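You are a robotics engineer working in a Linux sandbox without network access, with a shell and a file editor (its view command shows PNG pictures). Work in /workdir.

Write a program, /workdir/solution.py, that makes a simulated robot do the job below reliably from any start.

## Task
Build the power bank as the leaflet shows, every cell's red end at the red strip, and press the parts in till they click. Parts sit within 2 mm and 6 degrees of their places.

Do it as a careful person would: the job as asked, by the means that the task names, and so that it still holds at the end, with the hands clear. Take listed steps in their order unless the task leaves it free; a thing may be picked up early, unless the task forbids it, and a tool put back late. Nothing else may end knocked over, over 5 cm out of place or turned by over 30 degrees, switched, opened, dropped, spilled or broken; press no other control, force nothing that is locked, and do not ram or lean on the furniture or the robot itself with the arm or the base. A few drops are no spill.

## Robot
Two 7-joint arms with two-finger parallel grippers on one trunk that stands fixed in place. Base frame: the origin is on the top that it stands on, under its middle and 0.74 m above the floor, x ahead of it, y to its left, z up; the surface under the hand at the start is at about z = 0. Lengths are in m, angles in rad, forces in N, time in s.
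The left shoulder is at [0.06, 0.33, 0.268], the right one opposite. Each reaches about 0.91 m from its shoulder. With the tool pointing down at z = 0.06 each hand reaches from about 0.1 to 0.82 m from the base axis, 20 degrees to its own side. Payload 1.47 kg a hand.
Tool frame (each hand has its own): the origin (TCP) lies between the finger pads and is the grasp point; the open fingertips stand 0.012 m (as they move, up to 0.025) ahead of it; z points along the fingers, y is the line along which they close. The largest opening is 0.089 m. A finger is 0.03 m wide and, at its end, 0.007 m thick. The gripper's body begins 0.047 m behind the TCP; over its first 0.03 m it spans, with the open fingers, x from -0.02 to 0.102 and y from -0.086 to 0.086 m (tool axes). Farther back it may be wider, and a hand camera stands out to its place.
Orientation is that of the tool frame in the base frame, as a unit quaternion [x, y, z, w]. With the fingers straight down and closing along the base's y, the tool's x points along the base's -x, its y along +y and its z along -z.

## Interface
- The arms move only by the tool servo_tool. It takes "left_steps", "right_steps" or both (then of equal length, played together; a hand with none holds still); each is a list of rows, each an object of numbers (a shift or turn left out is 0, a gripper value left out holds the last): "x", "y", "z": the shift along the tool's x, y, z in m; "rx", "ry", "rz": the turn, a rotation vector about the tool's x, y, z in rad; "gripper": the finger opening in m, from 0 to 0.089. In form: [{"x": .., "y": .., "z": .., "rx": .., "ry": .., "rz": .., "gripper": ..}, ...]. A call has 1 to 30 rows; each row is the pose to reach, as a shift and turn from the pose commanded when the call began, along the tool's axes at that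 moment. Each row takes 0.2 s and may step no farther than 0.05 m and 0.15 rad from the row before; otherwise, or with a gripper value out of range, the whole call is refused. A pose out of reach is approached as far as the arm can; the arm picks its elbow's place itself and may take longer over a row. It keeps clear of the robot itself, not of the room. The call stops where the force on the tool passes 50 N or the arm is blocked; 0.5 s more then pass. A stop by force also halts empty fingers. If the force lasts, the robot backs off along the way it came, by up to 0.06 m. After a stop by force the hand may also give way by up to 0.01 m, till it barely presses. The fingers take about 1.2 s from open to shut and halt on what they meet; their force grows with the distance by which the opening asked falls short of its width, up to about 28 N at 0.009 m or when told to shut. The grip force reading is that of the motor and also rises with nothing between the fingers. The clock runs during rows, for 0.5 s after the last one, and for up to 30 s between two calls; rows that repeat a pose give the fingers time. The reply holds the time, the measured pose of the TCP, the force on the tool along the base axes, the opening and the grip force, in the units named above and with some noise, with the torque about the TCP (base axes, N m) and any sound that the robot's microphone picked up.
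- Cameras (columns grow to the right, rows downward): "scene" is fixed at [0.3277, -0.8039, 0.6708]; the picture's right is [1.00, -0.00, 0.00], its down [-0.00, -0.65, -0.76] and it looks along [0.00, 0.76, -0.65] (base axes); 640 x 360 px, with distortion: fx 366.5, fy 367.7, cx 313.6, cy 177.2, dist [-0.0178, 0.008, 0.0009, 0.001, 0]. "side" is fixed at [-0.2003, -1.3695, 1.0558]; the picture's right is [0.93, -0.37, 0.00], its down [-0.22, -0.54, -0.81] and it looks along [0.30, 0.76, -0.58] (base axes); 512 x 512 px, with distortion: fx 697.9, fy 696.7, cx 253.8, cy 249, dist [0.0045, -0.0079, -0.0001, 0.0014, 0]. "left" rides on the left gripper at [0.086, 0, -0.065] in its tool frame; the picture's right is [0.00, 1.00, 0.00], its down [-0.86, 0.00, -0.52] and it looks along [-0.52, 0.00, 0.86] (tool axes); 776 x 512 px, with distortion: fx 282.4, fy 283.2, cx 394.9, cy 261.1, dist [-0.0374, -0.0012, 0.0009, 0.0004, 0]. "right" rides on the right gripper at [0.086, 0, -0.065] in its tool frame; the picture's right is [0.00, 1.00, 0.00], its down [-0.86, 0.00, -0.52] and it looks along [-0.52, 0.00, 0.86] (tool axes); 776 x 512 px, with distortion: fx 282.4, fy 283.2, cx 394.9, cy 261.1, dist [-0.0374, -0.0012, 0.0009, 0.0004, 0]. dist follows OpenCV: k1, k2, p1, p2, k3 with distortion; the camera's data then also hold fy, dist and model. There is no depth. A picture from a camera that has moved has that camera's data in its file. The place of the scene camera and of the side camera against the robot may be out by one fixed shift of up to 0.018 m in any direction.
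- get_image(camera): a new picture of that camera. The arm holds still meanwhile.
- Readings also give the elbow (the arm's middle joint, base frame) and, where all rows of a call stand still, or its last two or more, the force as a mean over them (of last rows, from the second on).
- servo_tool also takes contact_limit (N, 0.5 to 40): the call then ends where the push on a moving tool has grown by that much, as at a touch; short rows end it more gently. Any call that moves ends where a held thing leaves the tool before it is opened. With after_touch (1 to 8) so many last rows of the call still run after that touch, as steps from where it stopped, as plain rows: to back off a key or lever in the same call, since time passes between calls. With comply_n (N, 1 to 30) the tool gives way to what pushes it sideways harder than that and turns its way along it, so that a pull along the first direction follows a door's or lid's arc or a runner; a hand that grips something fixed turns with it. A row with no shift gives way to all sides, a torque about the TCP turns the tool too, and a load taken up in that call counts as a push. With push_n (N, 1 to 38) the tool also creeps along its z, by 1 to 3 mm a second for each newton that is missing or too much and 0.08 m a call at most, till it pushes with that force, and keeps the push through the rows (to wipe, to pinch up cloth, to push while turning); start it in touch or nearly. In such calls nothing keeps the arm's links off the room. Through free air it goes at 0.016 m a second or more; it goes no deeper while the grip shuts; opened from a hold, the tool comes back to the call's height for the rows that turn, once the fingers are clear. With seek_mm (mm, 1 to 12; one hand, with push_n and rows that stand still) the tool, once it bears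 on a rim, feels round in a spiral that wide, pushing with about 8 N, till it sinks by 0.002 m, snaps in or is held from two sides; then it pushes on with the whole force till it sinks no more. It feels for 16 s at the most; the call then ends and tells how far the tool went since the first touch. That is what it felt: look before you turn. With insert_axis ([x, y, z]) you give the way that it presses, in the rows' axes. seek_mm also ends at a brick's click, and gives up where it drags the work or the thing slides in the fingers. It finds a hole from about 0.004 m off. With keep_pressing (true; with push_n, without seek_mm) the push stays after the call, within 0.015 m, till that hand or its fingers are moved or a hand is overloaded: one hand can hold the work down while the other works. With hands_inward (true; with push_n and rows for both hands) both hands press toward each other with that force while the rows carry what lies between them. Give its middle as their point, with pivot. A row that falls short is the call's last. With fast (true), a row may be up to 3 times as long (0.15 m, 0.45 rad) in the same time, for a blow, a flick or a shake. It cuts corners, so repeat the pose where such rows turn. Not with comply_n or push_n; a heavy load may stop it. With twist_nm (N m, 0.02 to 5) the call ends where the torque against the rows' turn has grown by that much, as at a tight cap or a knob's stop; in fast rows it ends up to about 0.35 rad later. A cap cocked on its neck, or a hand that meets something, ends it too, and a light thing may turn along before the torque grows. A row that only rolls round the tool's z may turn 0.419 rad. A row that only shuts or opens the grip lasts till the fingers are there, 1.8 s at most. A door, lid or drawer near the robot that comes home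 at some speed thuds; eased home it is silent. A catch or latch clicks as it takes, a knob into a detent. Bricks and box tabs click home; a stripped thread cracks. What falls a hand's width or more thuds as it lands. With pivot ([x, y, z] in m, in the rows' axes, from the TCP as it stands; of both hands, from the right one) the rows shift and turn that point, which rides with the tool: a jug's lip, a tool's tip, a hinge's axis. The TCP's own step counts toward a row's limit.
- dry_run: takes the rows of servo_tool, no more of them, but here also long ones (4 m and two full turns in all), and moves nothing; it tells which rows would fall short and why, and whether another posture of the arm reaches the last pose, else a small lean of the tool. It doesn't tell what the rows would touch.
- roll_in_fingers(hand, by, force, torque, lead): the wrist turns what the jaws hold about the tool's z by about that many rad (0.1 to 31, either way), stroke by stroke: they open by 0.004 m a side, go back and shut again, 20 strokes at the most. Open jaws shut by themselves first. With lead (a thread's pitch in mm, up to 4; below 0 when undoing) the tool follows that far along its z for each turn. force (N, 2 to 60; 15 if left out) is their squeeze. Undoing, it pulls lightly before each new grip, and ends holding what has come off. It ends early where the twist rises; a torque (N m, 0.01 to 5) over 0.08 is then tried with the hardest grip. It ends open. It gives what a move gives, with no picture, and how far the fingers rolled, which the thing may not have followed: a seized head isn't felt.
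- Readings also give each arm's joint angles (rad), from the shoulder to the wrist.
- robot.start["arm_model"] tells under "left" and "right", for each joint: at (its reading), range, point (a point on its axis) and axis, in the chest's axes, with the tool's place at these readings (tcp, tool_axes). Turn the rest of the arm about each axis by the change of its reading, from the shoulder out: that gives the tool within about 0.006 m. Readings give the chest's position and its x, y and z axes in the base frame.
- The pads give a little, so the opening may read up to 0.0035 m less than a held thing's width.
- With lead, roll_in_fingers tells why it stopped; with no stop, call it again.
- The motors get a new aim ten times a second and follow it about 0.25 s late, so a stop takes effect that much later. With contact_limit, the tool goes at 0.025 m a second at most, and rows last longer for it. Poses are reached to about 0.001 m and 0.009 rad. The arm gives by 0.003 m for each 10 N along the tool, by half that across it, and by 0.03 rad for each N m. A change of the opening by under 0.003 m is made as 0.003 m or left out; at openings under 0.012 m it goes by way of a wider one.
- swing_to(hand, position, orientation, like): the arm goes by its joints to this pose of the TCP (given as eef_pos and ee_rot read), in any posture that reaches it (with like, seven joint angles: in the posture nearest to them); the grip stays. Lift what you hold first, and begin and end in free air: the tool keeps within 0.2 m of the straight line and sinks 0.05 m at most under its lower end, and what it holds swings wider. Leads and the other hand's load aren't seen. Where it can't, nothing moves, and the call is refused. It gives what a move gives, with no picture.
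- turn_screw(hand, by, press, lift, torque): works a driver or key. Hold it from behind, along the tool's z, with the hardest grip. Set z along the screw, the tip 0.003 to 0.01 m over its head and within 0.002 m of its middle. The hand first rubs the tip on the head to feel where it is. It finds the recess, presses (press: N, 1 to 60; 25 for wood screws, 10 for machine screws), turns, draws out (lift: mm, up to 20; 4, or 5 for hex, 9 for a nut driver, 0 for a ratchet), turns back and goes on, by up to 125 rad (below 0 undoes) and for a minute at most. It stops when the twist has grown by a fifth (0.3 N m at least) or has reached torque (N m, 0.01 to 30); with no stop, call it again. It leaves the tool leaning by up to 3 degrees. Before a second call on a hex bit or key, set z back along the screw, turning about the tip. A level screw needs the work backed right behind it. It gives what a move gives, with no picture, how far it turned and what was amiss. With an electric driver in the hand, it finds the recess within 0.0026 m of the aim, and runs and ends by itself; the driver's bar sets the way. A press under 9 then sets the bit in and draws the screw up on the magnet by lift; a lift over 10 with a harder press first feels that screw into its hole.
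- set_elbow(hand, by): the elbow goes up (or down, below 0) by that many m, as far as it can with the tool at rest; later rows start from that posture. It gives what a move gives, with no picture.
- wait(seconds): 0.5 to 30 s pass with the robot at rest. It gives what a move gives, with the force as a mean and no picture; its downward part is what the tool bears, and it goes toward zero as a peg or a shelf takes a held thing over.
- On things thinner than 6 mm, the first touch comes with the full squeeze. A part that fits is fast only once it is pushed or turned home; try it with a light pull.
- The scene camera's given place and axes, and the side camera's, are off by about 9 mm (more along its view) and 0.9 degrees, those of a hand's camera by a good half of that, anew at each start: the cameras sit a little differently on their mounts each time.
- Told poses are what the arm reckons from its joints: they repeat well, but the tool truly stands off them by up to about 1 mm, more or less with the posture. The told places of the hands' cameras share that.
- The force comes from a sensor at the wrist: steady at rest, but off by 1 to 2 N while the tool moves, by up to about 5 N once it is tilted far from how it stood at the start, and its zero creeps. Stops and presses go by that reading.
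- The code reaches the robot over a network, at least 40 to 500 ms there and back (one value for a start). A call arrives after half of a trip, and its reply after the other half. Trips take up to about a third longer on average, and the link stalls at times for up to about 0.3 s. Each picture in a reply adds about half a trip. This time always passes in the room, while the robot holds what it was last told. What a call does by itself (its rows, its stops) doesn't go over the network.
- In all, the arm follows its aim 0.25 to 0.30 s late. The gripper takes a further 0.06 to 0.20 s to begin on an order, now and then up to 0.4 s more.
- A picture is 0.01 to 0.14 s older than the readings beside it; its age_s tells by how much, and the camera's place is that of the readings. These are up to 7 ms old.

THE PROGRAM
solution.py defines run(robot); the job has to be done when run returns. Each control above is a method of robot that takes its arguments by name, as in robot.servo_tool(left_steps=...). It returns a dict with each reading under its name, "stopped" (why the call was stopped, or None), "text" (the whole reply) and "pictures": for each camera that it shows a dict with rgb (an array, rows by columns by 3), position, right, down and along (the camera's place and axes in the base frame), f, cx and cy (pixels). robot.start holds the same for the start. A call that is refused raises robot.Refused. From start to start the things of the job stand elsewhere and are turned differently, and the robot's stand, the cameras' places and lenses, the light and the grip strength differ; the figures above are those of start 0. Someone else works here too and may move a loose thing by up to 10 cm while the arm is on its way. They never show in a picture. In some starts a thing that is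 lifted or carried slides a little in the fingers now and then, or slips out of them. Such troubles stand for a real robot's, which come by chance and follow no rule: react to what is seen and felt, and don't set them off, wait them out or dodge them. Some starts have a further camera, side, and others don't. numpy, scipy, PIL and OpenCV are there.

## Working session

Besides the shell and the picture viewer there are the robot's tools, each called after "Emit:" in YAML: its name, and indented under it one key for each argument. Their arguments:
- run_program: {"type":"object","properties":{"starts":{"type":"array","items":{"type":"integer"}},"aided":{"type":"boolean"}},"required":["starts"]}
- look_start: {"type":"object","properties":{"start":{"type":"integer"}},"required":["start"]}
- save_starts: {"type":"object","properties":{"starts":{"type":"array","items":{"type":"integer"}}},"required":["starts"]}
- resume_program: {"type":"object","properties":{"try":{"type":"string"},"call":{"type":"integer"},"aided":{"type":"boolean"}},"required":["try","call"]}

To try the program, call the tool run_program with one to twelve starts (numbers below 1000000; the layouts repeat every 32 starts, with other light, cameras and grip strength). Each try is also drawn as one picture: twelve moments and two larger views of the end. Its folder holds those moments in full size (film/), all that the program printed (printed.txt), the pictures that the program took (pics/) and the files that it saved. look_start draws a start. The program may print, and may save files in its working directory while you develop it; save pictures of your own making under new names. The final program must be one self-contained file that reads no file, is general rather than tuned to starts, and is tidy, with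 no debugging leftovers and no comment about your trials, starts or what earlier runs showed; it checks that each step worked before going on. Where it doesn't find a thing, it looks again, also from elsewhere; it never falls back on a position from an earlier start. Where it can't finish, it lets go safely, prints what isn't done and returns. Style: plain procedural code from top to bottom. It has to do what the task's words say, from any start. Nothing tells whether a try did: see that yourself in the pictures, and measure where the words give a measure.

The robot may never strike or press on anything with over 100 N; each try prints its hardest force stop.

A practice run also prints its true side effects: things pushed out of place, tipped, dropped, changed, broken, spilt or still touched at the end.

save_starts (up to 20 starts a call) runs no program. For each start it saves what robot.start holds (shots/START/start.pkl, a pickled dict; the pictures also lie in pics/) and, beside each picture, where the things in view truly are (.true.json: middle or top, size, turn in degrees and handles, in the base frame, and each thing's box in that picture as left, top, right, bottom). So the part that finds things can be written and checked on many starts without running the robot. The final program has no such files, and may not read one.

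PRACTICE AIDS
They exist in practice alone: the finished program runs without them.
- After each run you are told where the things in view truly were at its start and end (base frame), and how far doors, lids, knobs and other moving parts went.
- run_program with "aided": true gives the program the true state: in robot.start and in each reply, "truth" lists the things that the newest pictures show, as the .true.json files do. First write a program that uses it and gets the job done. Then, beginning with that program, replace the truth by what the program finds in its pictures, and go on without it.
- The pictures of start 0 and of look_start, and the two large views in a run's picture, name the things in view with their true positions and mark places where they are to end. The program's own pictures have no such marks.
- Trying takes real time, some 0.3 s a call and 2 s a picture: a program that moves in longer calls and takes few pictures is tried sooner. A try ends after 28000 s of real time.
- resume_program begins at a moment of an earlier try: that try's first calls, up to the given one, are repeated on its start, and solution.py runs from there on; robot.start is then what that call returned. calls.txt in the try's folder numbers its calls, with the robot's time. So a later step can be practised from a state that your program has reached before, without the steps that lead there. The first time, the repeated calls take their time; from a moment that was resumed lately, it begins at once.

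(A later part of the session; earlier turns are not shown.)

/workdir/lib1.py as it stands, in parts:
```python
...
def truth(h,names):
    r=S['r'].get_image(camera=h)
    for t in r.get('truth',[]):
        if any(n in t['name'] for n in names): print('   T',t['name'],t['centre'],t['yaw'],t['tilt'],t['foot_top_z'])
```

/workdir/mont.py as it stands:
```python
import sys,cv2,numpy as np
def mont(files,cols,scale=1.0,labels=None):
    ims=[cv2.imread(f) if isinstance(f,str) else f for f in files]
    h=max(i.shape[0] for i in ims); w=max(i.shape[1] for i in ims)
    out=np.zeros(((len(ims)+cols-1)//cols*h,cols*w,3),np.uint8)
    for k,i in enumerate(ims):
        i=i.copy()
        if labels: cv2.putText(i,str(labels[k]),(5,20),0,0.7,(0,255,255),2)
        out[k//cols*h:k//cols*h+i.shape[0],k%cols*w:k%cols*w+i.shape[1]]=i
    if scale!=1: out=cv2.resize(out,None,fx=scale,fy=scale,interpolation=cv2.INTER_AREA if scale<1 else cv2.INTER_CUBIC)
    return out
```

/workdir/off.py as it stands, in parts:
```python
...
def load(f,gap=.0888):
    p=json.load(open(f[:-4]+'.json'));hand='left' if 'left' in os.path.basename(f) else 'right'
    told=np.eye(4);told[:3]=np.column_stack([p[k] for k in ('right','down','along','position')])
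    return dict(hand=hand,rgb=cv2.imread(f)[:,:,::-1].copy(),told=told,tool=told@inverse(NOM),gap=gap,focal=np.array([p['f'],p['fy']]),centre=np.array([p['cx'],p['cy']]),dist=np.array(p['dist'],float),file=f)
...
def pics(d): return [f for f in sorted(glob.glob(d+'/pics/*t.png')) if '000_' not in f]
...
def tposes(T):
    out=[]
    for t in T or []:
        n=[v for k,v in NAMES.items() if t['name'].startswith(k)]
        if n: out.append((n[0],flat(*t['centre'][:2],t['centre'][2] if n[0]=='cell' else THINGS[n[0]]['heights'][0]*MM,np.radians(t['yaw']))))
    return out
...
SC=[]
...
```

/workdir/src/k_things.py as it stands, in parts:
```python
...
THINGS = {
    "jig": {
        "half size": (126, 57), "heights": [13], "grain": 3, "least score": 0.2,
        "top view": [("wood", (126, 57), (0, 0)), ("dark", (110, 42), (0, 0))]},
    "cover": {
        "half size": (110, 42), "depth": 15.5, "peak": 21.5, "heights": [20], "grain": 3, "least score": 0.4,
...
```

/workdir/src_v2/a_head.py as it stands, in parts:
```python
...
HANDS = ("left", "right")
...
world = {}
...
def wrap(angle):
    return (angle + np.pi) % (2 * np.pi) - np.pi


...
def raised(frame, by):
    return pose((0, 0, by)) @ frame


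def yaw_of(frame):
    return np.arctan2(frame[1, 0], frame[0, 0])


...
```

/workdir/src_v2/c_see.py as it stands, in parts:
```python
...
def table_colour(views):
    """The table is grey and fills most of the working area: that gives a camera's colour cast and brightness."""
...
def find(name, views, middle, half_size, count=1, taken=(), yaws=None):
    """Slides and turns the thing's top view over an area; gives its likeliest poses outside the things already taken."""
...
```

```bash
cd /workdir; grep -E "^ (mv|swing) (17[2-9]|18[0-9]|19[0-2]) " runs/037_start47/log.txt | cut -c1-260; echo; grep -E "^ (mv|swing) (35[6-9]|36[0-9]|37[0-9]|38[0-9]) " runs/037_start43/log.txt | cut -c1-230; grep found runs/037_start47/log.txt | head -40
```

```text
 mv 174 r t278 at [ 190.  -186.7  126.3] miss [-0.2  0.1  0.  -2.4  0.8  0.3] F [ 0.   0.2 -0.5] op 50.7    q -1.8 0.2 2.8 2.6 3.0 -0.9 -0.5
 mv 175 r t279 at [ 186.3 -198.1   87. ] miss [ 0.2  0.7  0.1 -0.5  1.7  1.4] F [ 0.4  0.1 -0.6] op 50.7    q -1.6 0.1 2.6 2.6 3.0 -0.7 -0.4
 mv 176 r t282 at [ 186.1 -204.8   42.3] miss [-0.   0.3 -0.1 -2.   3.  -0.1] F [ 0.   0.3 -0.5] op 50.7 {'contact_limit': 4}   q -1.6 -0.1 2.5 2.7 3.1 -0.5 -0.6
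 mv 177 r t283 at [ 186.  -204.7   42.5] miss [-0.1  0.3  0.1 -1.6  2.4 -0.1] F [-0.1  0.6  0.2] op 39.2    q -1.6 -0.1 2.5 2.7 3.1 -0.5 -0.6
 mv 178 r t285 at [ 186.  -205.1   72.5] miss [-0.1 -0.1  0.1  0.2  0.6  1.4] F [-0.2  0.1 -0.8] op 39.2    q -1.6 0.1 2.5 2.7 3.0 -0.7 -0.5
 mv 179 r t286 at [ 197.5 -193.5   84.1] miss [-0.2  0.3 -0.1 -1.3  1.8 -0.4] F [-0.1  0.4 -0.9] op 39.2    q -1.6 0.0 2.5 2.6 3.0 -0.7 -0.5
 mv 180 r t289 at [319.9 -54.   84.8] miss [  0.6  -0.7   0.6  -6.2 -10.5  -2. ] F [-0.2  0.2 -0.5] op 39.2    q -2.2 -0.5 3.1 1.9 3.1 -0.9 -0.6
 mv 182 r t290 at [320.  -53.8  68.2] miss [  0.7  -0.5   0.1  -5.  -10.5   1.7] F [ 0.   0.4 -0.6] op 39.2    q -2.2 -0.5 3.1 1.9 3.1 -0.9 -0.6
 mv 183 r t294 at [319.4 -53.5  44.8] miss [ 0.1 -0.2  1.2 -3.5 -9.2  0.2] F [0.3 0.7 0.1] op 39.2 {'contact_limit': 3} STOP  q -2.2 -0.6 3.0 1.9 3.1 -0.8 -0.6
 mv 184 r t295 at [319.9 -53.6  43.7] miss [ 0.5 -0.1 -1.1  2.7  3.1  4. ] F [-1.8 -0.3 16.2] op 39.2 {'push_n': 16}  heard: snap q -2.2 -0.6 3.0 1.9 3.1 -0.8 -0.6
 mv 185 r t296 at [321. -54.  43.] miss [ 1.5 -0.5 -1.6  2.3  2.4  1.8] F [ 2.3  0.3 -1.2] op 45.5    q -2.2 -0.6 3.1 1.9 3.1 -0.8 -0.6
 mv 186 r t298 at [319.2 -54.8  73.8] miss [-1.8 -1.2 -6.3 -1.1 -6.6  0.6] F [ 0.   0.4 -0.5] op 46.2    q -2.2 -0.5 3.0 1.9 3.1 -0.9 -0.6
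 mv 187 r t299 at [319.6 -54.5 109.9] miss [ 0.4 -0.6 -0.1  0.6 -4.  -1. ] F [-0.1  0.3 -0.7] op 45.9    q -2.2 -0.4 3.0 1.9 3.1 -1.0 -0.7
 mv 188 r t302 at [ 401.3 -332.2  149.3] miss [ 297.9  355.2  -70.7 -463.5  147.7  -43.9] F [-0.1  0.  -0.4] op 45.9   right hand out of reach, approached as far as the arm can: row 11 (row 11: joint 3, 5 at its end (1 is at the shoulder); short by 0.018 m and
 mv 189 l t306 at [365.8 588.3 299.5] miss [-0.1  0.6 -0.5  2.  -2.7 -2.3] F [-0.5  0.5 -0.7] op 0.0    q -0.4 -0.7 -0.3 2.6 -0.3 0.7 0.2
 swing 190 l t310 [1.13, 0.43, -2.22, 2.07, -2.49, -0.93, 2.51] [-0.  -0.3 -0.3] 
 mv 192 l t318 at [346.  354.1 187.8] miss [ 0.1 -0.3 -0.  -1.1 -3.4 -3.2] F [-0.2  0.1  0.2] op 59.6    q 2.2 0.3 -2.4 2.4 -2.8 -0.8 0.2

 mv 357 r t780 at [ 181.5 -477.9  125.5] miss [-0.6 -0.1 -0.6  2.2 -1.9 -3.2] F [ 1.9 -1.   0.2] op 50.8    q 1.3 0.2 -2.5 2.6 -2.8 -0.9 0.5
 mv 358 r t781 at [ 165.9 -464.8   83.2] miss [-0.2  0.5 -0.8  5.9  0.7 -1.4] F [ 1.9 -1.2 -0.2] op 50.8    q 1.3 0.0 -2.5 2.6 -2.9 -0.8 0.5
 mv 359 r t785 at [ 170.  -454.1   41.3] miss [-0.2 -0.6  0.6  1.5 -0.  -1.7] F [ 1.9 -1.   0.3] op 50.8 {'contact_limit': 4}   q 1.3 -0.1 -2.5 2.7 -3.0 -0.6 0.6
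 mv 360 r t787 at [ 169.7 -454.5   42.1] miss [-0.5 -0.8  1.3 -5.6  2.8 -2.5] F [ 0.9 -2.8  3.4] op 39.7    q 1.3 -0.1 -2.5 2.7 -3.0 -0.6 0.6
 mv 361 r t789 at [ 169.9 -453.9   70.6] miss [-0.2 -0.1 -0.5 -0.6  0.1 -2.1] F [ 2.2 -1.1 -0.2] op 39.7    q 1.2 -0.0 -2.5 2.7 -2.9 -0.7 0.5
 mv 362 r t790 at [ 188.9 -473.5   84.8] miss [-0.2  0.2  0.1 -0.3 -0.1 -0.5] F [ 1.8 -0.9  0.2] op 39.7    q 1.3 -0.1 -2.4 2.6 -2.9 -0.8 0.6
 mv 363 r t793 at [ 269.2 -363.7   84.2] miss [-0.4  0.5 -0.5 -1.1 -5.6  0.4] F [ 1.7 -1.3  0. ] op 39.7    q 1.5 -0.0 -2.1 2.6 -2.8 -0.7 0.8
 mv 365 r t795 at [ 269.6 -364.8   68.1] miss [ 0.1 -0.5 -0.6  0.1  1.6 -0.3] F [ 1.9 -1.1 -0.2] op 39.7    q 1.6 -0.2 -2.1 2.6 -3.0 -0.6 0.9
 mv 366 r t798 at [ 269.8 -364.5   54.5] miss [ 0.3 -0.2 10.3  0.1  1.6 -0.3] F [ 2.2 -1.3 -0.8] op 39.7 {'contact_limit': 3} STOP  q 1.7 -0.2 -2.1 2.6 -3.0 -0.6 1.0
 mv 367 r t800 at [ 270.3 -364.6   53.7] miss [ 0.5 -0.1 -0.8 -2.8  0.   0. ] F [ 2.3 -3.8 -0.1] op 39.7 {'push_n': 3.5}   q 1.7 -0.2 -2.1 2.6 -3.0 -0.6 1.0
 mv 368 r t802 at [ 270.3 -364.6   53.7] miss [ 0.3  0.3 -0.6 -2.2  0.   0. ] F [ 2.2 -3.8  0.1] op 39.7    q 1.7 -0.2 -2.1 2.6 -3.0 -0.6 1.0
 mv 369 r t804 at [ 268.6 -363.1   52.2] miss [-1.4  1.8 -2.   1.   2.8  0.4] F [ 1.5 -0.7  0. ] op 39.7 {'push_n': 3.5}   q 1.7 -0.2 -2.1 2.6 -3.0 -0.6 1.0
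 mv 370 r t808 at [ 269.9 -363.5   49.9] miss [ 0.2 -0.4 -2.3  0.8  2.2  0.3] F [ 2.8 -2.1  3.2] op 39.7 {'push_n': 3.5}   q 1.7 -0.2 -2.1 2.6 -3.0 -0.6 1.0
 mv 371 r t810 at [ 269.7 -362.7   47.6] miss [-0.1  0.5 -2.3  0.6 -1.  -0.1] F [ 2.8 -1.4  0.2] op 39.7 {'push_n': 3.5}   q 1.7 -0.2 -2.2 2.6 -3.1 -0.6 1.1
 mv 372 r t813 at [ 270.3 -363.2   47. ] miss [ 0.5 -0.1 -0.6 -2.3 -0.4 -2.9] F [ 3.1 -2.8  3. ] op 39.7 {'push_n': 3.5}   q 1.7 -0.2 -2.2 2.6 -3.1 -0.6 1.1
 mv 373 r t816 at [ 269.6 -362.2   46. ] miss [-0.3  0.9 -1.5  1.2 -0.5 -0.9] F [ 2.9 -1.3  1. ] op 39.1 {'push_n': 3.5}   q 1.7 -0.3 -2.2 2.6 -3.1 -0.6 1.1
 mv 374 r t818 at [ 269.8 -362.1   44.6] miss [-0.   0.8 -2.6 -4.9  1.8  3.9] F [ 0.7 -5.3 14.1] op 39.1 {'push_n': 16}   q 1.7 -0.3 -2.2 2.6 -3.1 -0.6 1.1
 mv 375 r t819 at [ 270.1 -362.    43.9] miss [ 0.3  0.8 -0.7 -3.9  3.8  6.3] F [-0.2 -5.1 21.6] op 39.1 {'push_n': 24}   q 1.8 -0.3 -2.2 2.6 -3.1 -0.6 1.1
 mv 376 r t821 at [ 270.  -361.8   43.8] miss [ 0.1  0.8 -0.7 -1.5  4.7  3.8] F [ 2.2 -1.1 -0.9] op 44.7    q 1.8 -0.3 -2.2 2.6 -3.1 -0.6 1.1
 mv 377 r t823 at [ 269.1 -358.8   72.8] miss [-0.8  3.6 -7.9 -2.8 -3.5  3.5] F [ 1.8 -1.3 -1.6] op 45.5    q 1.7 -0.1 -2.1 2.6 -2.9 -0.7 0.9
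 mv 378 r t824 at [ 269.8 -360.3   83.9] miss [ 0.1 -1.5  0.2 -2.2 -2.8  2.8] F [ 1.8 -1.  -1.4] op 45.5    q 1.6 -0.0 -2.1 2.6 -2.8 -0.7 0.8
 mv 380 r t826 at [ 268.5 -356.4   83.5] miss [-1.   0.1 -0.2  5.7 -2.8 -2. ] F [ 1.8 -0.9 -1.5] op 45.2    q 1.7 0.3 -2.0 2.6 -2.7 -0.7 0.9
 mv 381 r t828 at [ 269.4 -356.3   83.9] miss [ 0.1  0.2  0.2  5.9 -3.7  1.3] F [ 2.  -1.1 -0.2] op 39.1    q 1.7 0.3 -2.0 2.6 -2.7 -0.7 0.9
 mv 382 r t829 at [ 269.7 -357.    67.4] miss [ 0.2 -0.5  6.7 19.8 -0.   3.7] F [-4.5 -3.6 23.8] op 39.1    q 1.5 0.2 -1.9 2.6 -2.7 -0.6 0.9
 mv 383 r t830 at [ 270.2 -356.1   67.7] miss [ 0.7  0.4 24.   9.9  1.4  3.7] F [ 2.2 -1.3  3.5] op 39.1 {'contact_limit': 3} STOP  q 1.6 0.2 -1.9 2.6 -2.7 -0.6 0.9
 mv 384 r t832 at [ 268.9 -355.4  110. ] miss [-0.6  1.1  0.  -5.7 -5.7 -2. ] F [ 2.2 -1.2 -0.4] op 39.1    q 1.8 0.4 -2.1 2.6 -2.6 -0.8 0.8
 mv 387 r t838 at [ 308.3 -402.7  119.9] miss [-1.1  0.7 -0.1 -6.3  0.3 -4.2] F [ 1.9 -0.8  0. ] op 88.7    q 1.4 0.2 -1.8 2.4 -2.8 -0.8 -1.2
 mv 389 r t846 at [ 346.5 -525.8  247.9] miss [-1.5  1.2  0.6 -6.8  0.5 -0.1] F [ 1.9 -0.7 -0.2] op 88.7    q 0.8 0.9 -2.1 2.3 -2.1 -1.3 0.8
  found jig 0.55 [322.  30.  13.] 90
  found jig 0.54 [316.  39.  13.] 89
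  found jig 0.64 [319.  27.  13.] 91
  found cover 0.66 [458.   15.1  20. ] 81
  found bar 0.79 [ 252.5 -307.4   17. ] 90
  found cell 0.81 [302.  346.1  12. ] -90
  found cell 0.75 [276.  432.1  12. ] -94
  found cell 0.72 [270.  224.1  12. ] -82
  found cell 0.70 [168.  214.1  12. ] 139
  found cell 0.69 [188.  520.1  12. ] 160
  found cell 0.65 [348.  418.1  12. ] 155
  found cell 0.63 [208.  356.1  12. ] 98
  found cell 0.60 [394.  206.1  12. ] -4
  found red strip 0.56 [462.  330.1  21. ] 90
  found plate 0.48 [ 194.  -417.9   23. ] 90
  found key 0.48 [ 188.  -364.4   23. ] 96
  found board 0.50 [ 186.5 -206.9   22.5] -87
  found display 0.62 [231.5 339.1  10. ] -170
  found white strip 0.65 [422.  330.1  21. ] 90
  found lens 0.52 [ 189.5 -313.4   23. ] 90
  found red strip 0.71 [462.  330.1  21. ] 90
  found white strip 0.63 [420.  330.1  21. ] 90
  found board 0.69 [ 186.5 -208.4   22.5] -90
  found display 0.66 [228.5 339.1  10. ] 180
  found display 0.66 [230.  376.6  10. ] 5
  found cover 0.67 [458.   15.1  20. ] 81
  found bar 0.77 [ 252.5 -307.4   17. ] 90
  found cell 0.80 [302.  346.1  12. ] -90
  found cell 0.73 [276.  432.1  12. ] -94
  found cell 0.73 [270.  224.1  12. ] -82
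  found cell 0.69 [168.  214.1  12. ] 135
  found cell 0.68 [188.  520.1  12. ] 160
  found cell 0.65 [348.  418.1  12. ] 155
  found cell 0.62 [208.  356.1  12. ] 98
  found cell 0.59 [394.  206.1  12. ] -4
  found plate 0.48 [ 194.  -417.9   23. ] 90
  found key 0.42 [ 188.  -362.9   23. ] 84
  found display 0.60 [228.5 376.6  10. ] -5
  found lens 0.44 [ 189.5 -313.4   23. ] 90
  found display 0.68 [230.  342.1  18. ] 180
```

```bash
cd /workdir; head -67 runs/037_start43/notes.txt | cut -c1-200; cat sw.py
```

```text
case right [17, 19, 18, 15, 15, 17, 20] [ 270.2 -270.6  -90.1]
case left [19, 16, 16, 13, 17, 15, 18] [ 270.  -269.7  -89.9]
plan red strip call 78 t147 right cost 21.1 w4 p0  [418.   48.3  21. ] r521 tw-2.3 lean 0.00 0.00
  case 12 [-0.2  0.  -0.  -0.1] view 22
plan red strip call 83 t196 right cost 20.9 w4 p0  [418.   48.3  21. ] r521 tw-2.3 lean 0.00 0.00
  close 0.035 [416.7  48.2  20.5] 96 s1.00 ;
plan red strip call 90 t205 right cost 20.4 w4 p0  [416.7  48.2  20.5] r520 tw-2.3 lean 0.00 0.00
  short [ 0.3 -0.5  0.7] False
  held [-0.6  0.3  0.5 -0.  -0.3  0.1] s1.00 op 4.1 
  case 10 [ 0.1 -0.2 -0.   0. ] view 25
  in above 3.8 [-0.4  0.1  8.5 -0. ] [ 0.8 -0.6  0.5] call 101
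  in above -0.8 [-0.2 -0.1  3.9 -0. ] [ 1.5 -0.6  1.2] call 102
  press red strip True proud -0.2
  push 10 0 55.8
  after 
plan white strip call 112 t243 right cost 26.6 w4 p0 FETCH z-1.0 [378.   44.3  21. ] r491 tw-2.3 lean 0.00 0.00
  close 0.035 [376.6  44.2  20.9] 96 s1.00 ;
plan white strip call 118 t251 right cost 26.2 w4 p0 FETCH z-1.0 [376.6  44.2  20.9] r490 tw-2.3 lean 0.00 0.00
  short [-0.1 -0.4 -0.2] False
  set down [ 376.  -281.9   35.9]
  look round placed [ 376.3 -281.4   52.1]
  located white strip s0.67 [ 378.  -281.9   24.1] yaw -90 tilt 175 None view 29
plan white strip call 145 t298 right cost 1.2 w4 p-1  [ 378.8 -282.1   32.5] r322 tw1.4 lean 0.03 0.08
  case 12 [0.2 0.7 0.3 0.1] view 33
plan white strip call 151 t325 right cost 0.6 w4 p-1  [ 378.8 -282.1   32.5] r322 tw1.4 lean 0.03 0.08
plan white strip call 155 t330 right cost 0.4 w4 p-1  [ 378.8 -282.1   32.5] r322 tw1.4 lean 0.03 0.08
  short [ 0.1 -0.2  0.2] False
  MISSED op 0.0
  look round LOST [ 378.8 -282.1   32.5]
  located white strip s0.66 [ 378.3 -281.8   24.2] yaw -90 tilt 6 None view 35
plan white strip call 178 t381 right cost 9.2 w4 p-1  [ 379.2 -282.    32.7] r322 tw1.4 lean 0.03 0.10
plan white strip call 184 t408 right cost 8.4 w4 p-1  [ 379.2 -282.    32.7] r322 tw1.4 lean 0.03 0.10
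  short [ 0.1 -0.2  0.6] False
  MISSED op 0.0
  look round LOST [ 379.2 -282.    32.7]
  located white strip s0.66 [ 378.2 -282.2   23.9] yaw -90 tilt 5 None view 40
plan white strip None
  located white strip s0.68 [ 378.  -282.    23.7] yaw -90 tilt 5 None view 52
plan white strip call 245 t554 right cost 10.5 w4 p0 FETCH z-1.0 [ 378.8 -282.1   32.1] r331 tw1.3 lean 0.04 0.08
plan white strip call 248 t565 right cost 10.2 w4 p0 FETCH z-1.0 [ 378.8 -282.1   32.1] r331 tw1.3 lean 0.04 0.08
  short [-0.2  0.2  0. ] False
  MISSED op 0.0
  look round LOST [ 378.8 -282.1   32.1]
  located white strip s0.67 [ 378.1 -281.9   24. ] yaw -90 tilt 6 None view 57
plan white strip call 269 t603 right cost 10.5 w4 p0 FETCH z-1.0 [ 378.9 -282.    32.5] r318 tw1.6 lean 0.02 0.10
plan white strip call 272 t614 right cost 10.2 w4 p0 FETCH z-1.0 [ 378.9 -282.    32.5] r318 tw1.6 lean 0.02 0.10
  short [0.3 0.1 0.2] False
  MISSED op 0.0
  look round LOST [ 378.9 -282.    32.5]
  located white strip s0.67 [ 378.3 -282.3   23.4] yaw -90 tilt 5 None view 62
plan white strip call 293 t652 right cost 11.0 w4 p0 FETCH z-1.0 [ 379.  -282.4   31.8] r337 tw1.2 lean 0.04 0.08
plan white strip call 296 t662 right cost 10.8 w4 p0 FETCH z-1.0 [ 379.  -282.4   31.8] r337 tw1.2 lean 0.04 0.08
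  short [ 0.3 -0.1 -0.2] False
  MISSED op 0.0
  look round LOST [ 379.  -282.4   31.8]
  located white strip s0.68 [ 376.6 -281.8    8.9] yaw -90 tilt 179 None view 67
  close 0 [ 377.1 -281.9   16.6] -90 s0.92 ;
plan white strip call 317 t701 right cost 1.2 w4 p-1  [ 377.1 -281.9   16.6] r321 tw1.4 lean 0.00 0.00
plan white strip call 323 t727 right cost 0.4 w4 p-1  [ 377.1 -281.9   16.6] r321 tw1.4 lean 0.00 0.00
  short [-0.   0.1  0.5] False
  held [ 0.3  0.9 -0.2 -0.  -0.  -0.2] s0.89 op 4.1 
  case 12 [-0.1 -0.9  0.4 -0. ] view 72
  in above 4.4 [0.1 0.4 8.5 0. ] [ 2.1 -1.1  0.1] call 334
  in above -1.2 [ 0.4  0.9  2.9 -0.1] [ 2.  -2.4  3.6] call 335
  press white strip True proud -0.1
  push 10 0 56.1
  after 
from off import *
# sw.py cols half k run:view:x,y,z ...   crops round a base point
cols,half,k=int(sys.argv[1]),int(sys.argv[2]),float(sys.argv[3]);ims=[];lab=[]
for a in sys.argv[4:]:
    r,ns,w=a.split(':');V=loadrun(glob.glob('runs/%s'%r.replace('_','_start'))[0])
    for n in (range(*map(int,ns.split('-'))) if '-' in ns else [int(ns)]):
        v=V[n];im,_=crop(v,pose(np.array(eval(w))*MM),half,k,255);ims.append(im);lab.append('%s %d'%(r,n))
cv2.imwrite('v/m1.png',mont(ims,cols,1,lab))
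```

View /workdir/runs/037_start47/film.png

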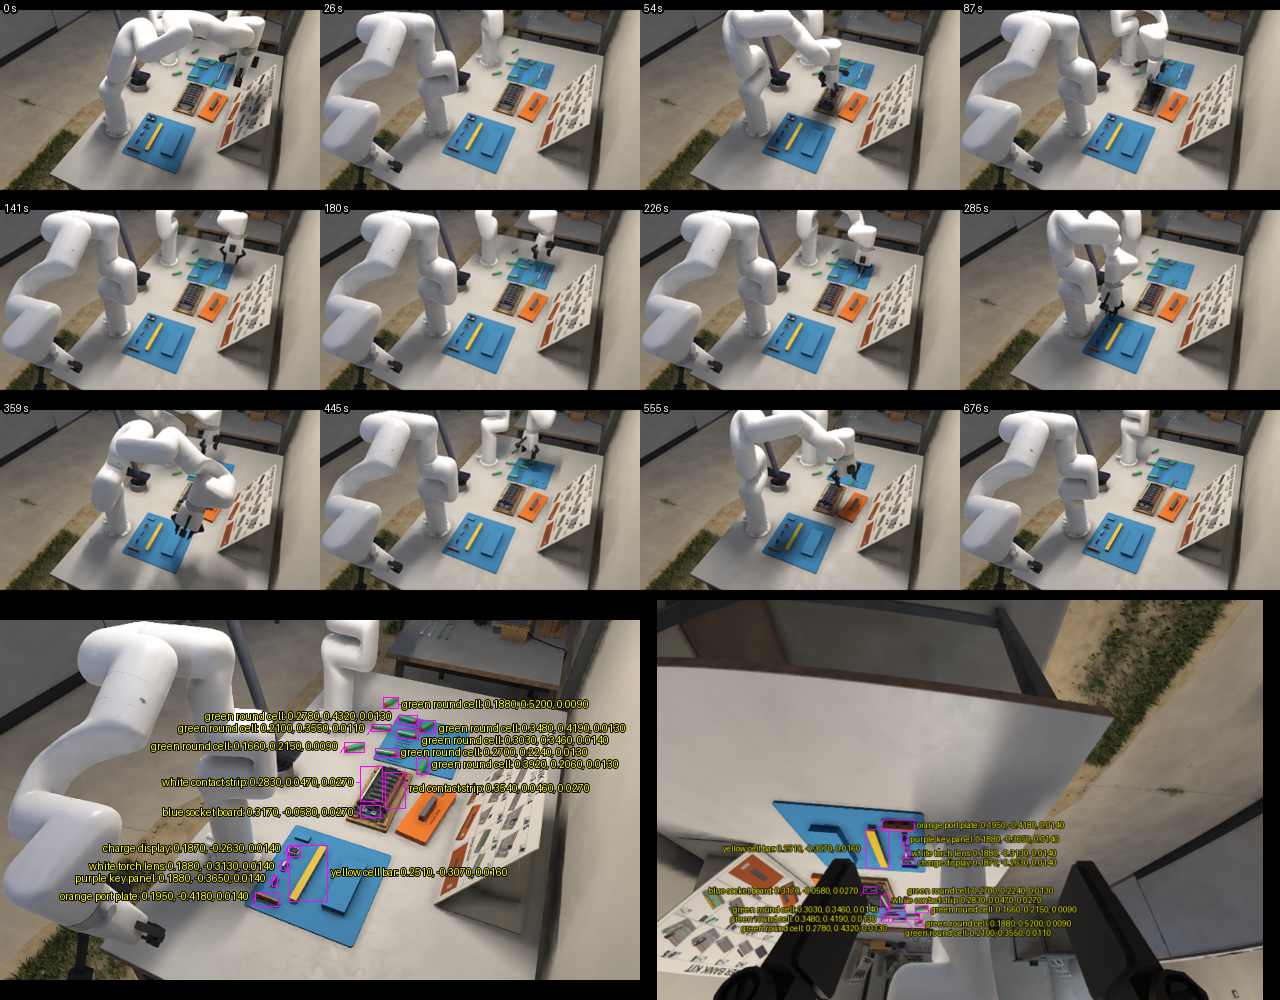

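```bash
cd /workdir; export OMP_NUM_THREADS=1; grep -E "view|^ (mv|swing)" runs/037_start47/log.txt | awk '/mv 18[0-9]/{f=1} f' | grep -E "view|F \[[^]]*[3-9]\.[0-9]" | cut -c1-150 | head -50; python3 sw.py 4 130 1.5 037_47:37:319,-55,25 037_47:44-52:319,-55,25 037_47:71-75:319,-55,25
```

```text
 view 40 right board
  case 0 [ 0.  0.  0. -0.] view 40
 mv 184 r t295 at [319.9 -53.6  43.7] miss [ 0.5 -0.1 -1.1  2.7  3.1  4. ] F [-1.8 -0.3 16.2] op 39.2 {'push_n': 16}  heard: snap q -2.2 -0.6 3.0 1.9 
 view 41 left display
 view 42 left display
 view 43 left display
 view 44 left display
 view 45 left display
 view 46 left display
  located display s0.55 [229.3 336.8   6.3] yaw 180 tilt 0 None view 43
 view 47 left display
 view 48 left display
 view 49 left display
 view 50 left display
 view 51 right display
 view 52 right display
 view 53 right display
 view 54 right display
 view 55 left display
 view 56 left display
 view 57 left display
 view 58 left display
 view 59 left display
 view 60 left display
  located display s0.54 [225.9 373.   18.4] yaw 125 tilt 91 None view 57
 view 61 left display
 view 62 left display
 view 63 left display
 view 64 left display
 view 65 right display
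 view 66 right display
 view 67 right display
 view 68 right display
 view 69 right display
 view 70 right display
 view 71 right display
 view 72 right display
 view 73 right display
 view 74 right display
  located display s0.70 [318.7 131.8  25.4] yaw 100 tilt 84 None view 71
 view 75 right display
 view 76 right display
 view 77 right display
 view 78 right display
  located display s0.61 [313.1 109.   40.3] yaw 94 tilt 4 None view 75
 view 79 right display
 view 80 right display
 view 81 right display
 view 82 right display
 view 83 left display
```

View /workdir/v/m1.png

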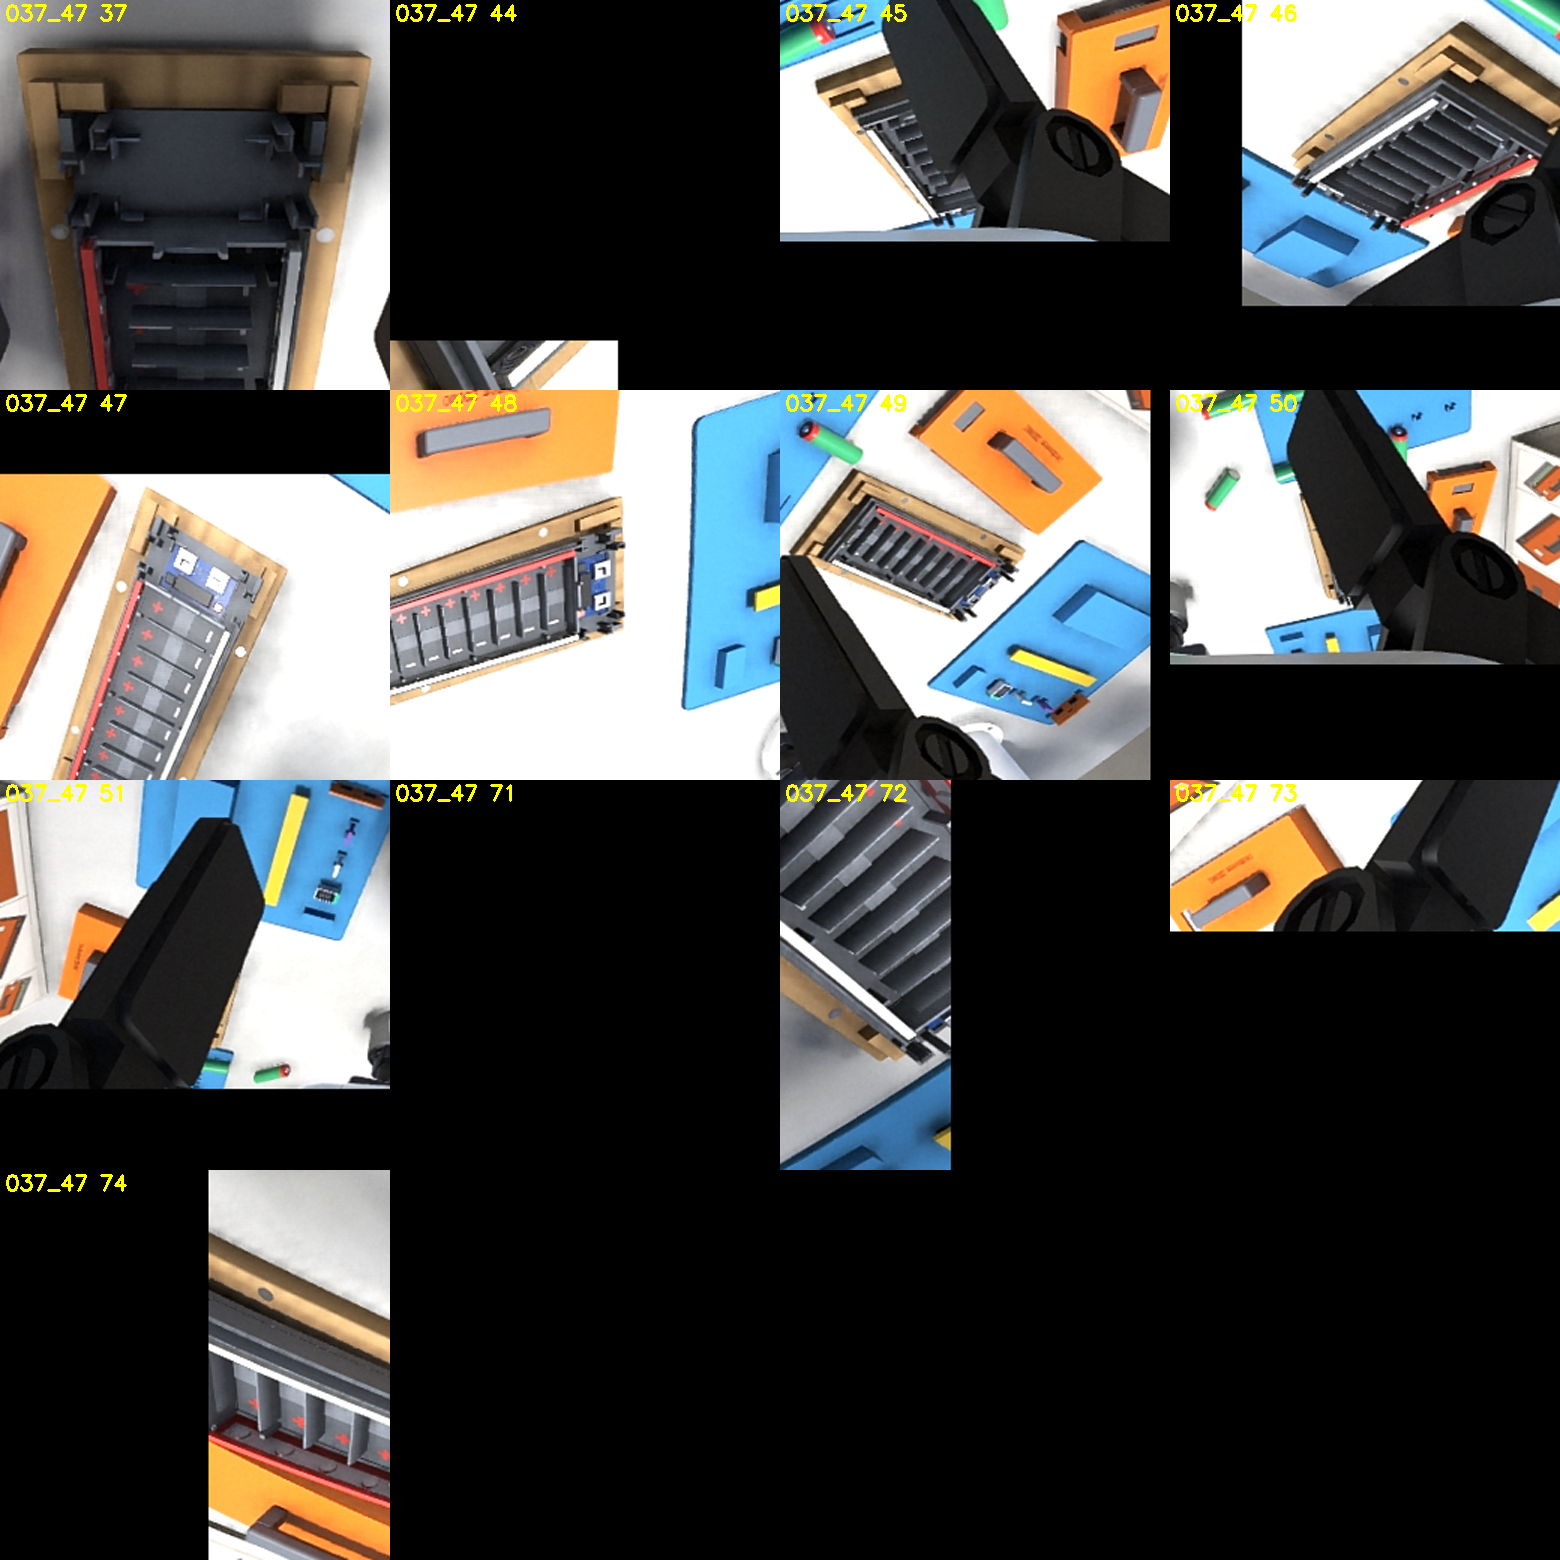

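```bash
cd /workdir; export OMP_NUM_THREADS=1; ls runs | awk -F_ '{print $1}' | uniq -c | tr '\n' ' '; cat truth.py; ls runs/037_start47; head -c 600 runs/037_start47/printed.txt; ls shots | tr '\n' ' '
```

```text
      1 003       1 004       1 005       1 006       1 007       1 008       1 009       1 010       1 011       1 012       1 013       1 014       1 015       2 016       1 018      11 019       1 020       1 021       1 022       1 023       4 024       1 025      12 026       6 027       4 028       1 029       2 030       4 031      12 032       3 033       6 034      10 035       8 036      12 037 import json,glob,numpy as np
def truth(s):
    best=None
    for f in glob.glob(f'shots/{s}/pics/*.true.json'):
        t=json.load(open(f))['things']
        if best is None or len(t)>len(best): best=t
    return best
if __name__=='__main__':
  for s in range(32):
    T=truth(s); d={t['name']:t for t in T}
    b=d['yellow cell bar']; y=np.radians(b['yaw']); R=np.array([[np.cos(y),np.sin(y)],[-np.sin(y),np.cos(y)]])
    o=f"{s:2d} bar{b['centre'][:2]} {b['yaw']:.0f} "
    for n in ['blue socket board','charge display','white torch lens','purple key panel','orange port plate']:
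        t=d[n]; o+=str(np.round(R@(np.array(t['centre'][:2])-b['centre'][:2])*1000).astype(int))+f"{t['yaw']-b['yaw']:.0f} "
    r=d['red contact strip'];w=d['white contact strip']
    o+=f" red{r['centre'][:2]} {r['yaw']:.0f} {np.linalg.norm(np.array(r['centre'])-w['centre'])*1000:.0f} {w['yaw']-r['yaw']:.0f}"
    print(o)
calls.txt
film
film.png
log.txt
notes.txt
pics
printed.txt
solution.py
views.pkl
Not done: the display and the steps after it.
0 1 10 11 12 13 14 15 16 17 18 19 2 20 21 22 23 24 25 26 27 28 29 3 30 31 4 5 6 7 8 9 
```

```bash
cd /workdir; export OMP_NUM_THREADS=1; cat > t12.py <<'EOF'
from off import *
def survey_of(d):
    V=pickle.load(open(d+'/views.pkl','rb'));F=pics(d)
    late=[v for v in V if len(v['case'])==2][0];V=V[:8]
    for v,f in zip(V,F): v['rgb']=cv2.imread(f)[:,:,::-1].copy()
    world['table colour']={h:table_colour([v for v in V if v['hand']==h]) for h in HANDS}
    A=pickle.load(open(d+'/views.pkl','rb'));world['mount']={h:[v for v in A[:22] if v['hand']==h][-1]['mount'] for h in HANDS}
    world['jig']=('jig',raised(late['case']['left'],.013));world['front']=world['jig'][1][0,3]+.08;world['case']=late['case']
    return V,tposes(truth(int(d.split('start')[1])%32))
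RUNS=sorted(glob.glob('runs/03[567]_*'))
if __name__=='__main__':
  variants={'old':THINGS['display']['top view'],
   'dark':[("grey", (9, 14), (0, 0)),("dark", (7.5, 10.5), (0, 1.2)), ("green", (9, 2), (0, -12))],
   'dark only':[("dark", (8, 11), (0, 1.2)), ("green", (9, 2), (0, -12))]}
  for d in RUNS:
    V,T=survey_of(d);t=[P for n,P in T if n=='display'][0];o=d[5:]
    taken=[world['jig']]+[p for p in T if p[0] in('cell','bar','red strip','plate','key','board')]
    THINGS['display']['least score']=0
    for k,tv in variants.items():
        THINGS['display']['top view']=tv;SC.clear()
        F=find('display',V,(.26,world['jig'][1][1,3]),(.25,.66),3,taken)
        ok=[np.linalg.norm(P[:2,3]-t[:2,3])<.01 for P in F]
        o+=' | %s true %.2f false %.2f'%(k,max([s for s,g in zip(SC,ok) if g]+[0]),max([s for s,g in zip(SC,ok) if not g]+[0]))
        o+=' %d'%np.degrees(wrap(yaw_of(F[0])-yaw_of(t)))
    print(o,flush=True)
EOF
time python3 t12.py
```

```text
Traceback (most recent call last):
  File "/workdir/t12.py", line 16, in <module>
    V,T=survey_of(d);t=[P for n,P in T if n=='display'][0];o=d[5:]
        ~~~~~~~~~^^^
  File "/workdir/t12.py", line 6, in survey_of
    world['table colour']={h:table_colour([v for v in V if v['hand']==h]) for h in HANDS}
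                             ~~~~~~~~~~~~^^^^^^^^^^^^^^^^^^^^^^^^^^^^^^^^
  File "<string>", line 88, in table_colour
  File "<string>", line 47, in project
  File "<string>", line 42, in camera_of
KeyError: 'mount'

real	0m1.270s
user	0m0.766s
sys	0m0.113s
```

```bash
cd /workdir; export OMP_NUM_THREADS=1; sed -i "s/^    world\['table colour'\]={h:table_colour(\[v for v in V if/    world['mount']={h:np.zeros(6) for h in HANDS};world['table colour']={h:table_colour([v for v in V if/" t12.py; time python3 t12.py
```

```text
035_start0 | old true 0.64 false 0.61 -2 | dark true 0.57 false 0.37 -2 | dark only true 0.63 false 0.47 -2
035_start15 | old true 0.61 false 0.62 -80 | dark true 0.46 false 0.37 4 | dark only true 0.51 false 0.46 0
035_start17 | old true 0.62 false 0.54 -1 | dark true 0.41 false 0.37 -1 | dark only true 0.00 false 0.47 -57
035_start18 | old true 0.00 false 0.69 176 | dark true 0.45 false 0.42 1 | dark only true 0.51 false 0.51 1
035_start2 | old true 0.67 false 0.54 0 | dark true 0.56 false 0.36 0 | dark only true 0.63 false 0.46 0
035_start21 | old true 0.71 false 0.54 0 | dark true 0.60 false 0.38 0 | dark only true 0.68 false 0.49 0
035_start24 | old true 0.74 false 0.63 0 | dark true 0.55 false 0.35 0 | dark only true 0.58 false 0.42 0
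035_start29 | old true 0.72 false 0.57 1 | dark true 0.59 false 0.37 1 | dark only true 0.68 false 0.47 1
035_start7 | old true 0.64 false 0.59 3 | dark true 0.59 false 0.37 3 | dark only true 0.67 false 0.46 3
035_start9 | old true 0.74 false 0.60 0 | dark true 0.60 false 0.37 0 | dark only true 0.66 false 0.46 0
036_start12 | old true 0.74 false 0.61 0 | dark true 0.64 false 0.39 0 | dark only true 0.71 false 0.45 0
036_start19 | old true 0.61 false 0.55 0 | dark true 0.53 false 0.36 0 | dark only true 0.59 false 0.51 0
036_start20 | old true 0.73 false 0.55 -3 | dark true 0.61 false 0.37 1 | dark only true 0.74 false 0.47 1
036_start22 | old true 0.58 false 0.58 -8 | dark true 0.46 false 0.34 -3 | dark only true 0.52 false 0.44 -3
036_start25 | old true 0.77 false 0.62 1 | dark true 0.69 false 0.43 1 | dark only true 0.79 false 0.54 1
036_start28 | old true 0.67 false 0.61 -1 | dark true 0.54 false 0.37 -1 | dark only true 0.62 false 0.47 -1
036_start31 | old true 0.67 false 0.55 0 | dark true 0.54 false 0.36 0 | dark only true 0.60 false 0.47 0
036_start4 | old true 0.66 false 0.61 4 | dark true 0.56 false 0.38 0 | dark only true 0.62 false 0.48 4
037_start33 | old true 0.73 false 0.62 -2 | dark true 0.64 false 0.34 -2 | dark only true 0.70 false 0.43 -2
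037_start34 | old true 0.67 false 0.54 0 | dark true 0.56 false 0.35 0 | dark only true 0.62 false 0.46 0
037_start35 | old true 0.58 false 0.57 4 | dark true 0.48 false 0.34 4 | dark only true 0.53 false 0.45 -1
037_start37 | old true 0.76 false 0.54 3 | dark true 0.59 false 0.36 3 | dark only true 0.60 false 0.48 3
037_start38 | old true 0.71 false 0.56 -2 | dark true 0.61 false 0.35 -2 | dark only true 0.69 false 0.42 -2
037_start40 | old true 0.70 false 0.54 -2 | dark true 0.51 false 0.35 -2 | dark only true 0.53 false 0.45 2
037_start41 | old true 0.74 false 0.60 -4 | dark true 0.64 false 0.36 0 | dark only true 0.72 false 0.45 0
037_start42 | old true 0.63 false 0.57 -2 | dark true 0.50 false 0.37 -2 | dark only true 0.47 false 0.47 -62
Still running in the background as job /tmp/bash_jobs.1000/5707ebe1ff07 (pid 10277).
```

```bash
cd /workdir; kill -- -$(cat /tmp/bash_jobs.1000/5707ebe1ff07/pid); for d in runs/037_*; do echo $d $(grep "plan board" $d/notes.txt | tail -1 | sed 's/.*w39//'); awk '/plan board/{f=1} /plan display/{f=0} f' $d/log.txt | grep -E "^ mv" | grep -B1 -A2 -m1 "push_n': 16" | sed -E 's/miss \[[^]]*\]//; s/ q .*//' | cut -c1-120; done
```

```text
runs/037_start33 p-1 [132.5 60.2 23. ] r279 tw3.0 lean 0.00 0.00
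 mv 157 l t254 at [320.5 194.7  44.9]  F [-0.3  0.   1. ] op 39.0 {'contact_limit': 3} STOP 
 mv 158 l t255 at [320.4 194.4  43.6]  F [-1.1  0.4 13.1] op 39.0 {'push_n': 16}  heard: snap
 mv 159 l t257 at [320.2 194.6  43.6]  F [ 0.  -0.2  0.2] op 46.1   
 mv 160 l t259 at [320.5 195.2  76.1]  F [ 0.   0.3 -0.2] op 46.1   
runs/037_start34 p1 [ 236.4 -288.3 23. ] r181 tw-1.5 lean 0.00 0.00
 mv 162 r t256 at [ 319.5 -104.7   45.3]  F [ 0.3 -0.2  0.1] op 39.4 {'contact_limit': 3} STOP 
 mv 163 r t257 at [ 319.9 -105.1   43.8]  F [-1.9 -3.2 15.8] op 39.4 {'push_n': 16}  heard: snap
 mv 164 r t258 at [ 319.7 -105.2   43.8]  F [ 0.1 -0.1 -0.6] op 46.0   
 mv 165 r t260 at [ 319.5 -105.2   74.2]  F [-0.1 -0.4 -0.5] op 46.0   
runs/037_start35 p0 [ 275.1 -210.8 22.7] r246 tw-2.4 lean 0.00 0.00
 mv 161 r t265 at [ 320.1 -105.    44.6]  F [ 0.4 -0.7  0.9] op 39.1 {'push_n': 3.5}  
 mv 162 r t266 at [ 320.7 -104.6   43.6]  F [-5.6 -4.9 16.8] op 39.1 {'push_n': 16}  
 mv 163 r t268 at [ 320.8 -104.5   43.6]  F [-7.7 -7.7 22.8] op 39.1 {'push_n': 24}  heard: snap
 mv 164 r t270 at [ 320.5 -104.6   43.6]  F [0.1 0.1 0.2] op 46.1   
runs/037_start37 p0 [242.6 -91.7 22.8] r459 tw-0.6 lean 0.00 0.00
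 mv 159 l t246 at [269.9  46.   45.2]  F [-1.8 -1.4  1.3] op 39.1 {'push_n': 3.5}  
 mv 160 l t247 at [269.6  45.5  43.2]  F [-6.1  1.7 14.4] op 39.1 {'push_n': 16}  heard: snap
 mv 161 l t248 at [269.5  45.9  43.2]  F [ 0.1 -0.4  0.3] op 46.1   
 mv 162 l t250 at [270.   46.5  75.1]  F [ 0.3 -0.7  0.2] op 46.1   
runs/037_start38 p0 [ 248.7 -128.3 22.4] r496 tw-0.3 lean 0.00 0.00
 mv 159 l t263 at [319.9  -6.8  44.4]  F [ 0.  -0.9  1.2] op 39.3 {'push_n': 3.5}  
 mv 160 l t264 at [320.1  -7.   43.1]  F [-4.2  5.5 16.3] op 39.3 {'push_n': 16}  heard: snap
 mv 161 l t266 at [319.9  -6.7  43.1]  F [ 0.3 -0.5  0.3] op 46.4   
 mv 162 l t268 at [319.3  -6.3  73.4]  F [0.1 0.  0.4] op 46.1   
runs/037_start40 p-1 [ 164. -476.2 22.6] r179 tw2.7 lean 0.05 0.13
 mv 167 r t290 at [ 318.8 -309.2   46.1]  F [ 0.8 -1.2  2.7] op 39.3 {'push_n': 3.5}  
 mv 168 r t291 at [ 319.2 -309.1   44.9]  F [-0.5 -2.3 13.3] op 39.3 {'push_n': 16}  
 mv 169 r t292 at [ 319.4 -308.9   44.3]  F [-2.4 -1.6 23.2] op 39.3 {'push_n': 24}  heard: snap
 mv 170 r t294 at [ 319.  -308.7   45.8]  F [ 0.1 -0.5  0. ] op 46.0   heard: pop
runs/037_start41 p0 [ 283.7 -424.7 23.3] r243 tw1.8 lean 0.00 0.00
 mv 161 r t264 at [ 320.1 -305.7   45.5]  F [-0.4  1.1  0.5] op 39.3 {'push_n': 3.5}  
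 mv 162 r t266 at [ 319.8 -305.2   44. ]  F [-6.9  0.6 15.5] op 39.3 {'push_n': 16}  heard: snap
 mv 163 r t268 at [ 319.7 -305.1   44. ]  F [ 0.   0.  -0.1] op 46.0   
 mv 164 r t269 at [ 319.7 -305.5   76.3]  F [-0.1  0.2 -0.1] op 46.0   
runs/037_start42 p-1 [134.3 45.1 22.4] r294 tw3.1 lean 0.00 0.00
 mv 162 l t257 at [320.1 192.4  45.2]  F [-0.6  0.5  0.5] op 39.1 {'push_n': 3.5}  
 mv 163 l t258 at [320.3 192.5  44.1]  F [-3.4  2.2 15.7] op 39.1 {'push_n': 16}  
 mv 164 l t259 at [320.3 192.5  43.7]  F [-4.9  3.7 23.1] op 39.1 {'push_n': 24}  heard: snap
 mv 165 l t261 at [318.8 192.9  43.7]  F [-2.7 -0.2 -1.9] op 45.9   heard: pop
runs/037_start43 p1 FETCH z-1.0 [ 270.7 -358.9 28. ] r212 tw1.7 lean 0.04 0.03
 mv 373 r t816 at [ 269.6 -362.2   46. ]  F [ 2.9 -1.3  1. ] op 39.1 {'push_n': 3.5}  
 mv 374 r t818 at [ 269.8 -362.1   44.6]  F [ 0.7 -5.3 14.1] op 39.1 {'push_n': 16}  
 mv 375 r t819 at [ 270.1 -362.    43.9]  F [-0.2 -5.1 21.6] op 39.1 {'push_n': 24}  
 mv 376 r t821 at [ 270.  -361.8   43.8]  F [ 2.2 -1.1 -0.9] op 44.7   
runs/037_start44 p0 [162.6 45.8 8.5] r390 tw1.8 lean 0.00 0.00
 mv 167 r t272 at [ 319.8 -101.5   45.4]  F [-1.9 -0.5  6.1] op 39.0 {'push_n': 3.5}  
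 mv 168 r t274 at [ 319.9 -101.5   45.1]  F [-4.1 -3.2 14.7] op 39.0 {'push_n': 16}  
 mv 169 r t275 at [ 320.  -101.6   44.9]  F [-9.  -5.7 26.8] op 39.0 {'push_n': 24}  
 mv 170 r t277 at [ 319.3 -103.7   59.6]  F [ 0.6 -0.2 -0.7] op 39.0   
runs/037_start45 p1 [ 213.2 -187.2 21.7] r209 tw-2.1 lean 0.00 0.00
 mv 161 r t251 at [320.2  -5.8  43.7]  F [ 0.6 -0.8  3.2] op 39.2 {'push_n': 3.5}  
 mv 162 r t252 at [320.3  -5.7  43.5]  F [-2.3 -3.1 16.4] op 39.2 {'push_n': 16}  
 mv 163 r t253 at [320.3  -5.4  43.4]  F [-3.1 -5.1 23.3] op 39.2 {'push_n': 24}  
 mv 164 r t255 at [320.3  -5.9  43.7]  F [ 0.1 -0.1  0.2] op 46.1   
runs/037_start47 p1 [ 186.1 -208.5 22.8] r175 tw-2.3 lean -0.10 0.10
 mv 183 r t294 at [319.4 -53.5  44.8]  F [0.3 0.7 0.1] op 39.2 {'contact_limit': 3} STOP 
 mv 184 r t295 at [319.9 -53.6  43.7]  F [-1.8 -0.3 16.2] op 39.2 {'push_n': 16}  heard: snap
 mv 185 r t296 at [321. -54.  43.]  F [ 2.3  0.3 -1.2] op 45.5   
 mv 186 r t298 at [319.2 -54.8  73.8]  F [ 0.   0.4 -0.5] op 46.2   
```

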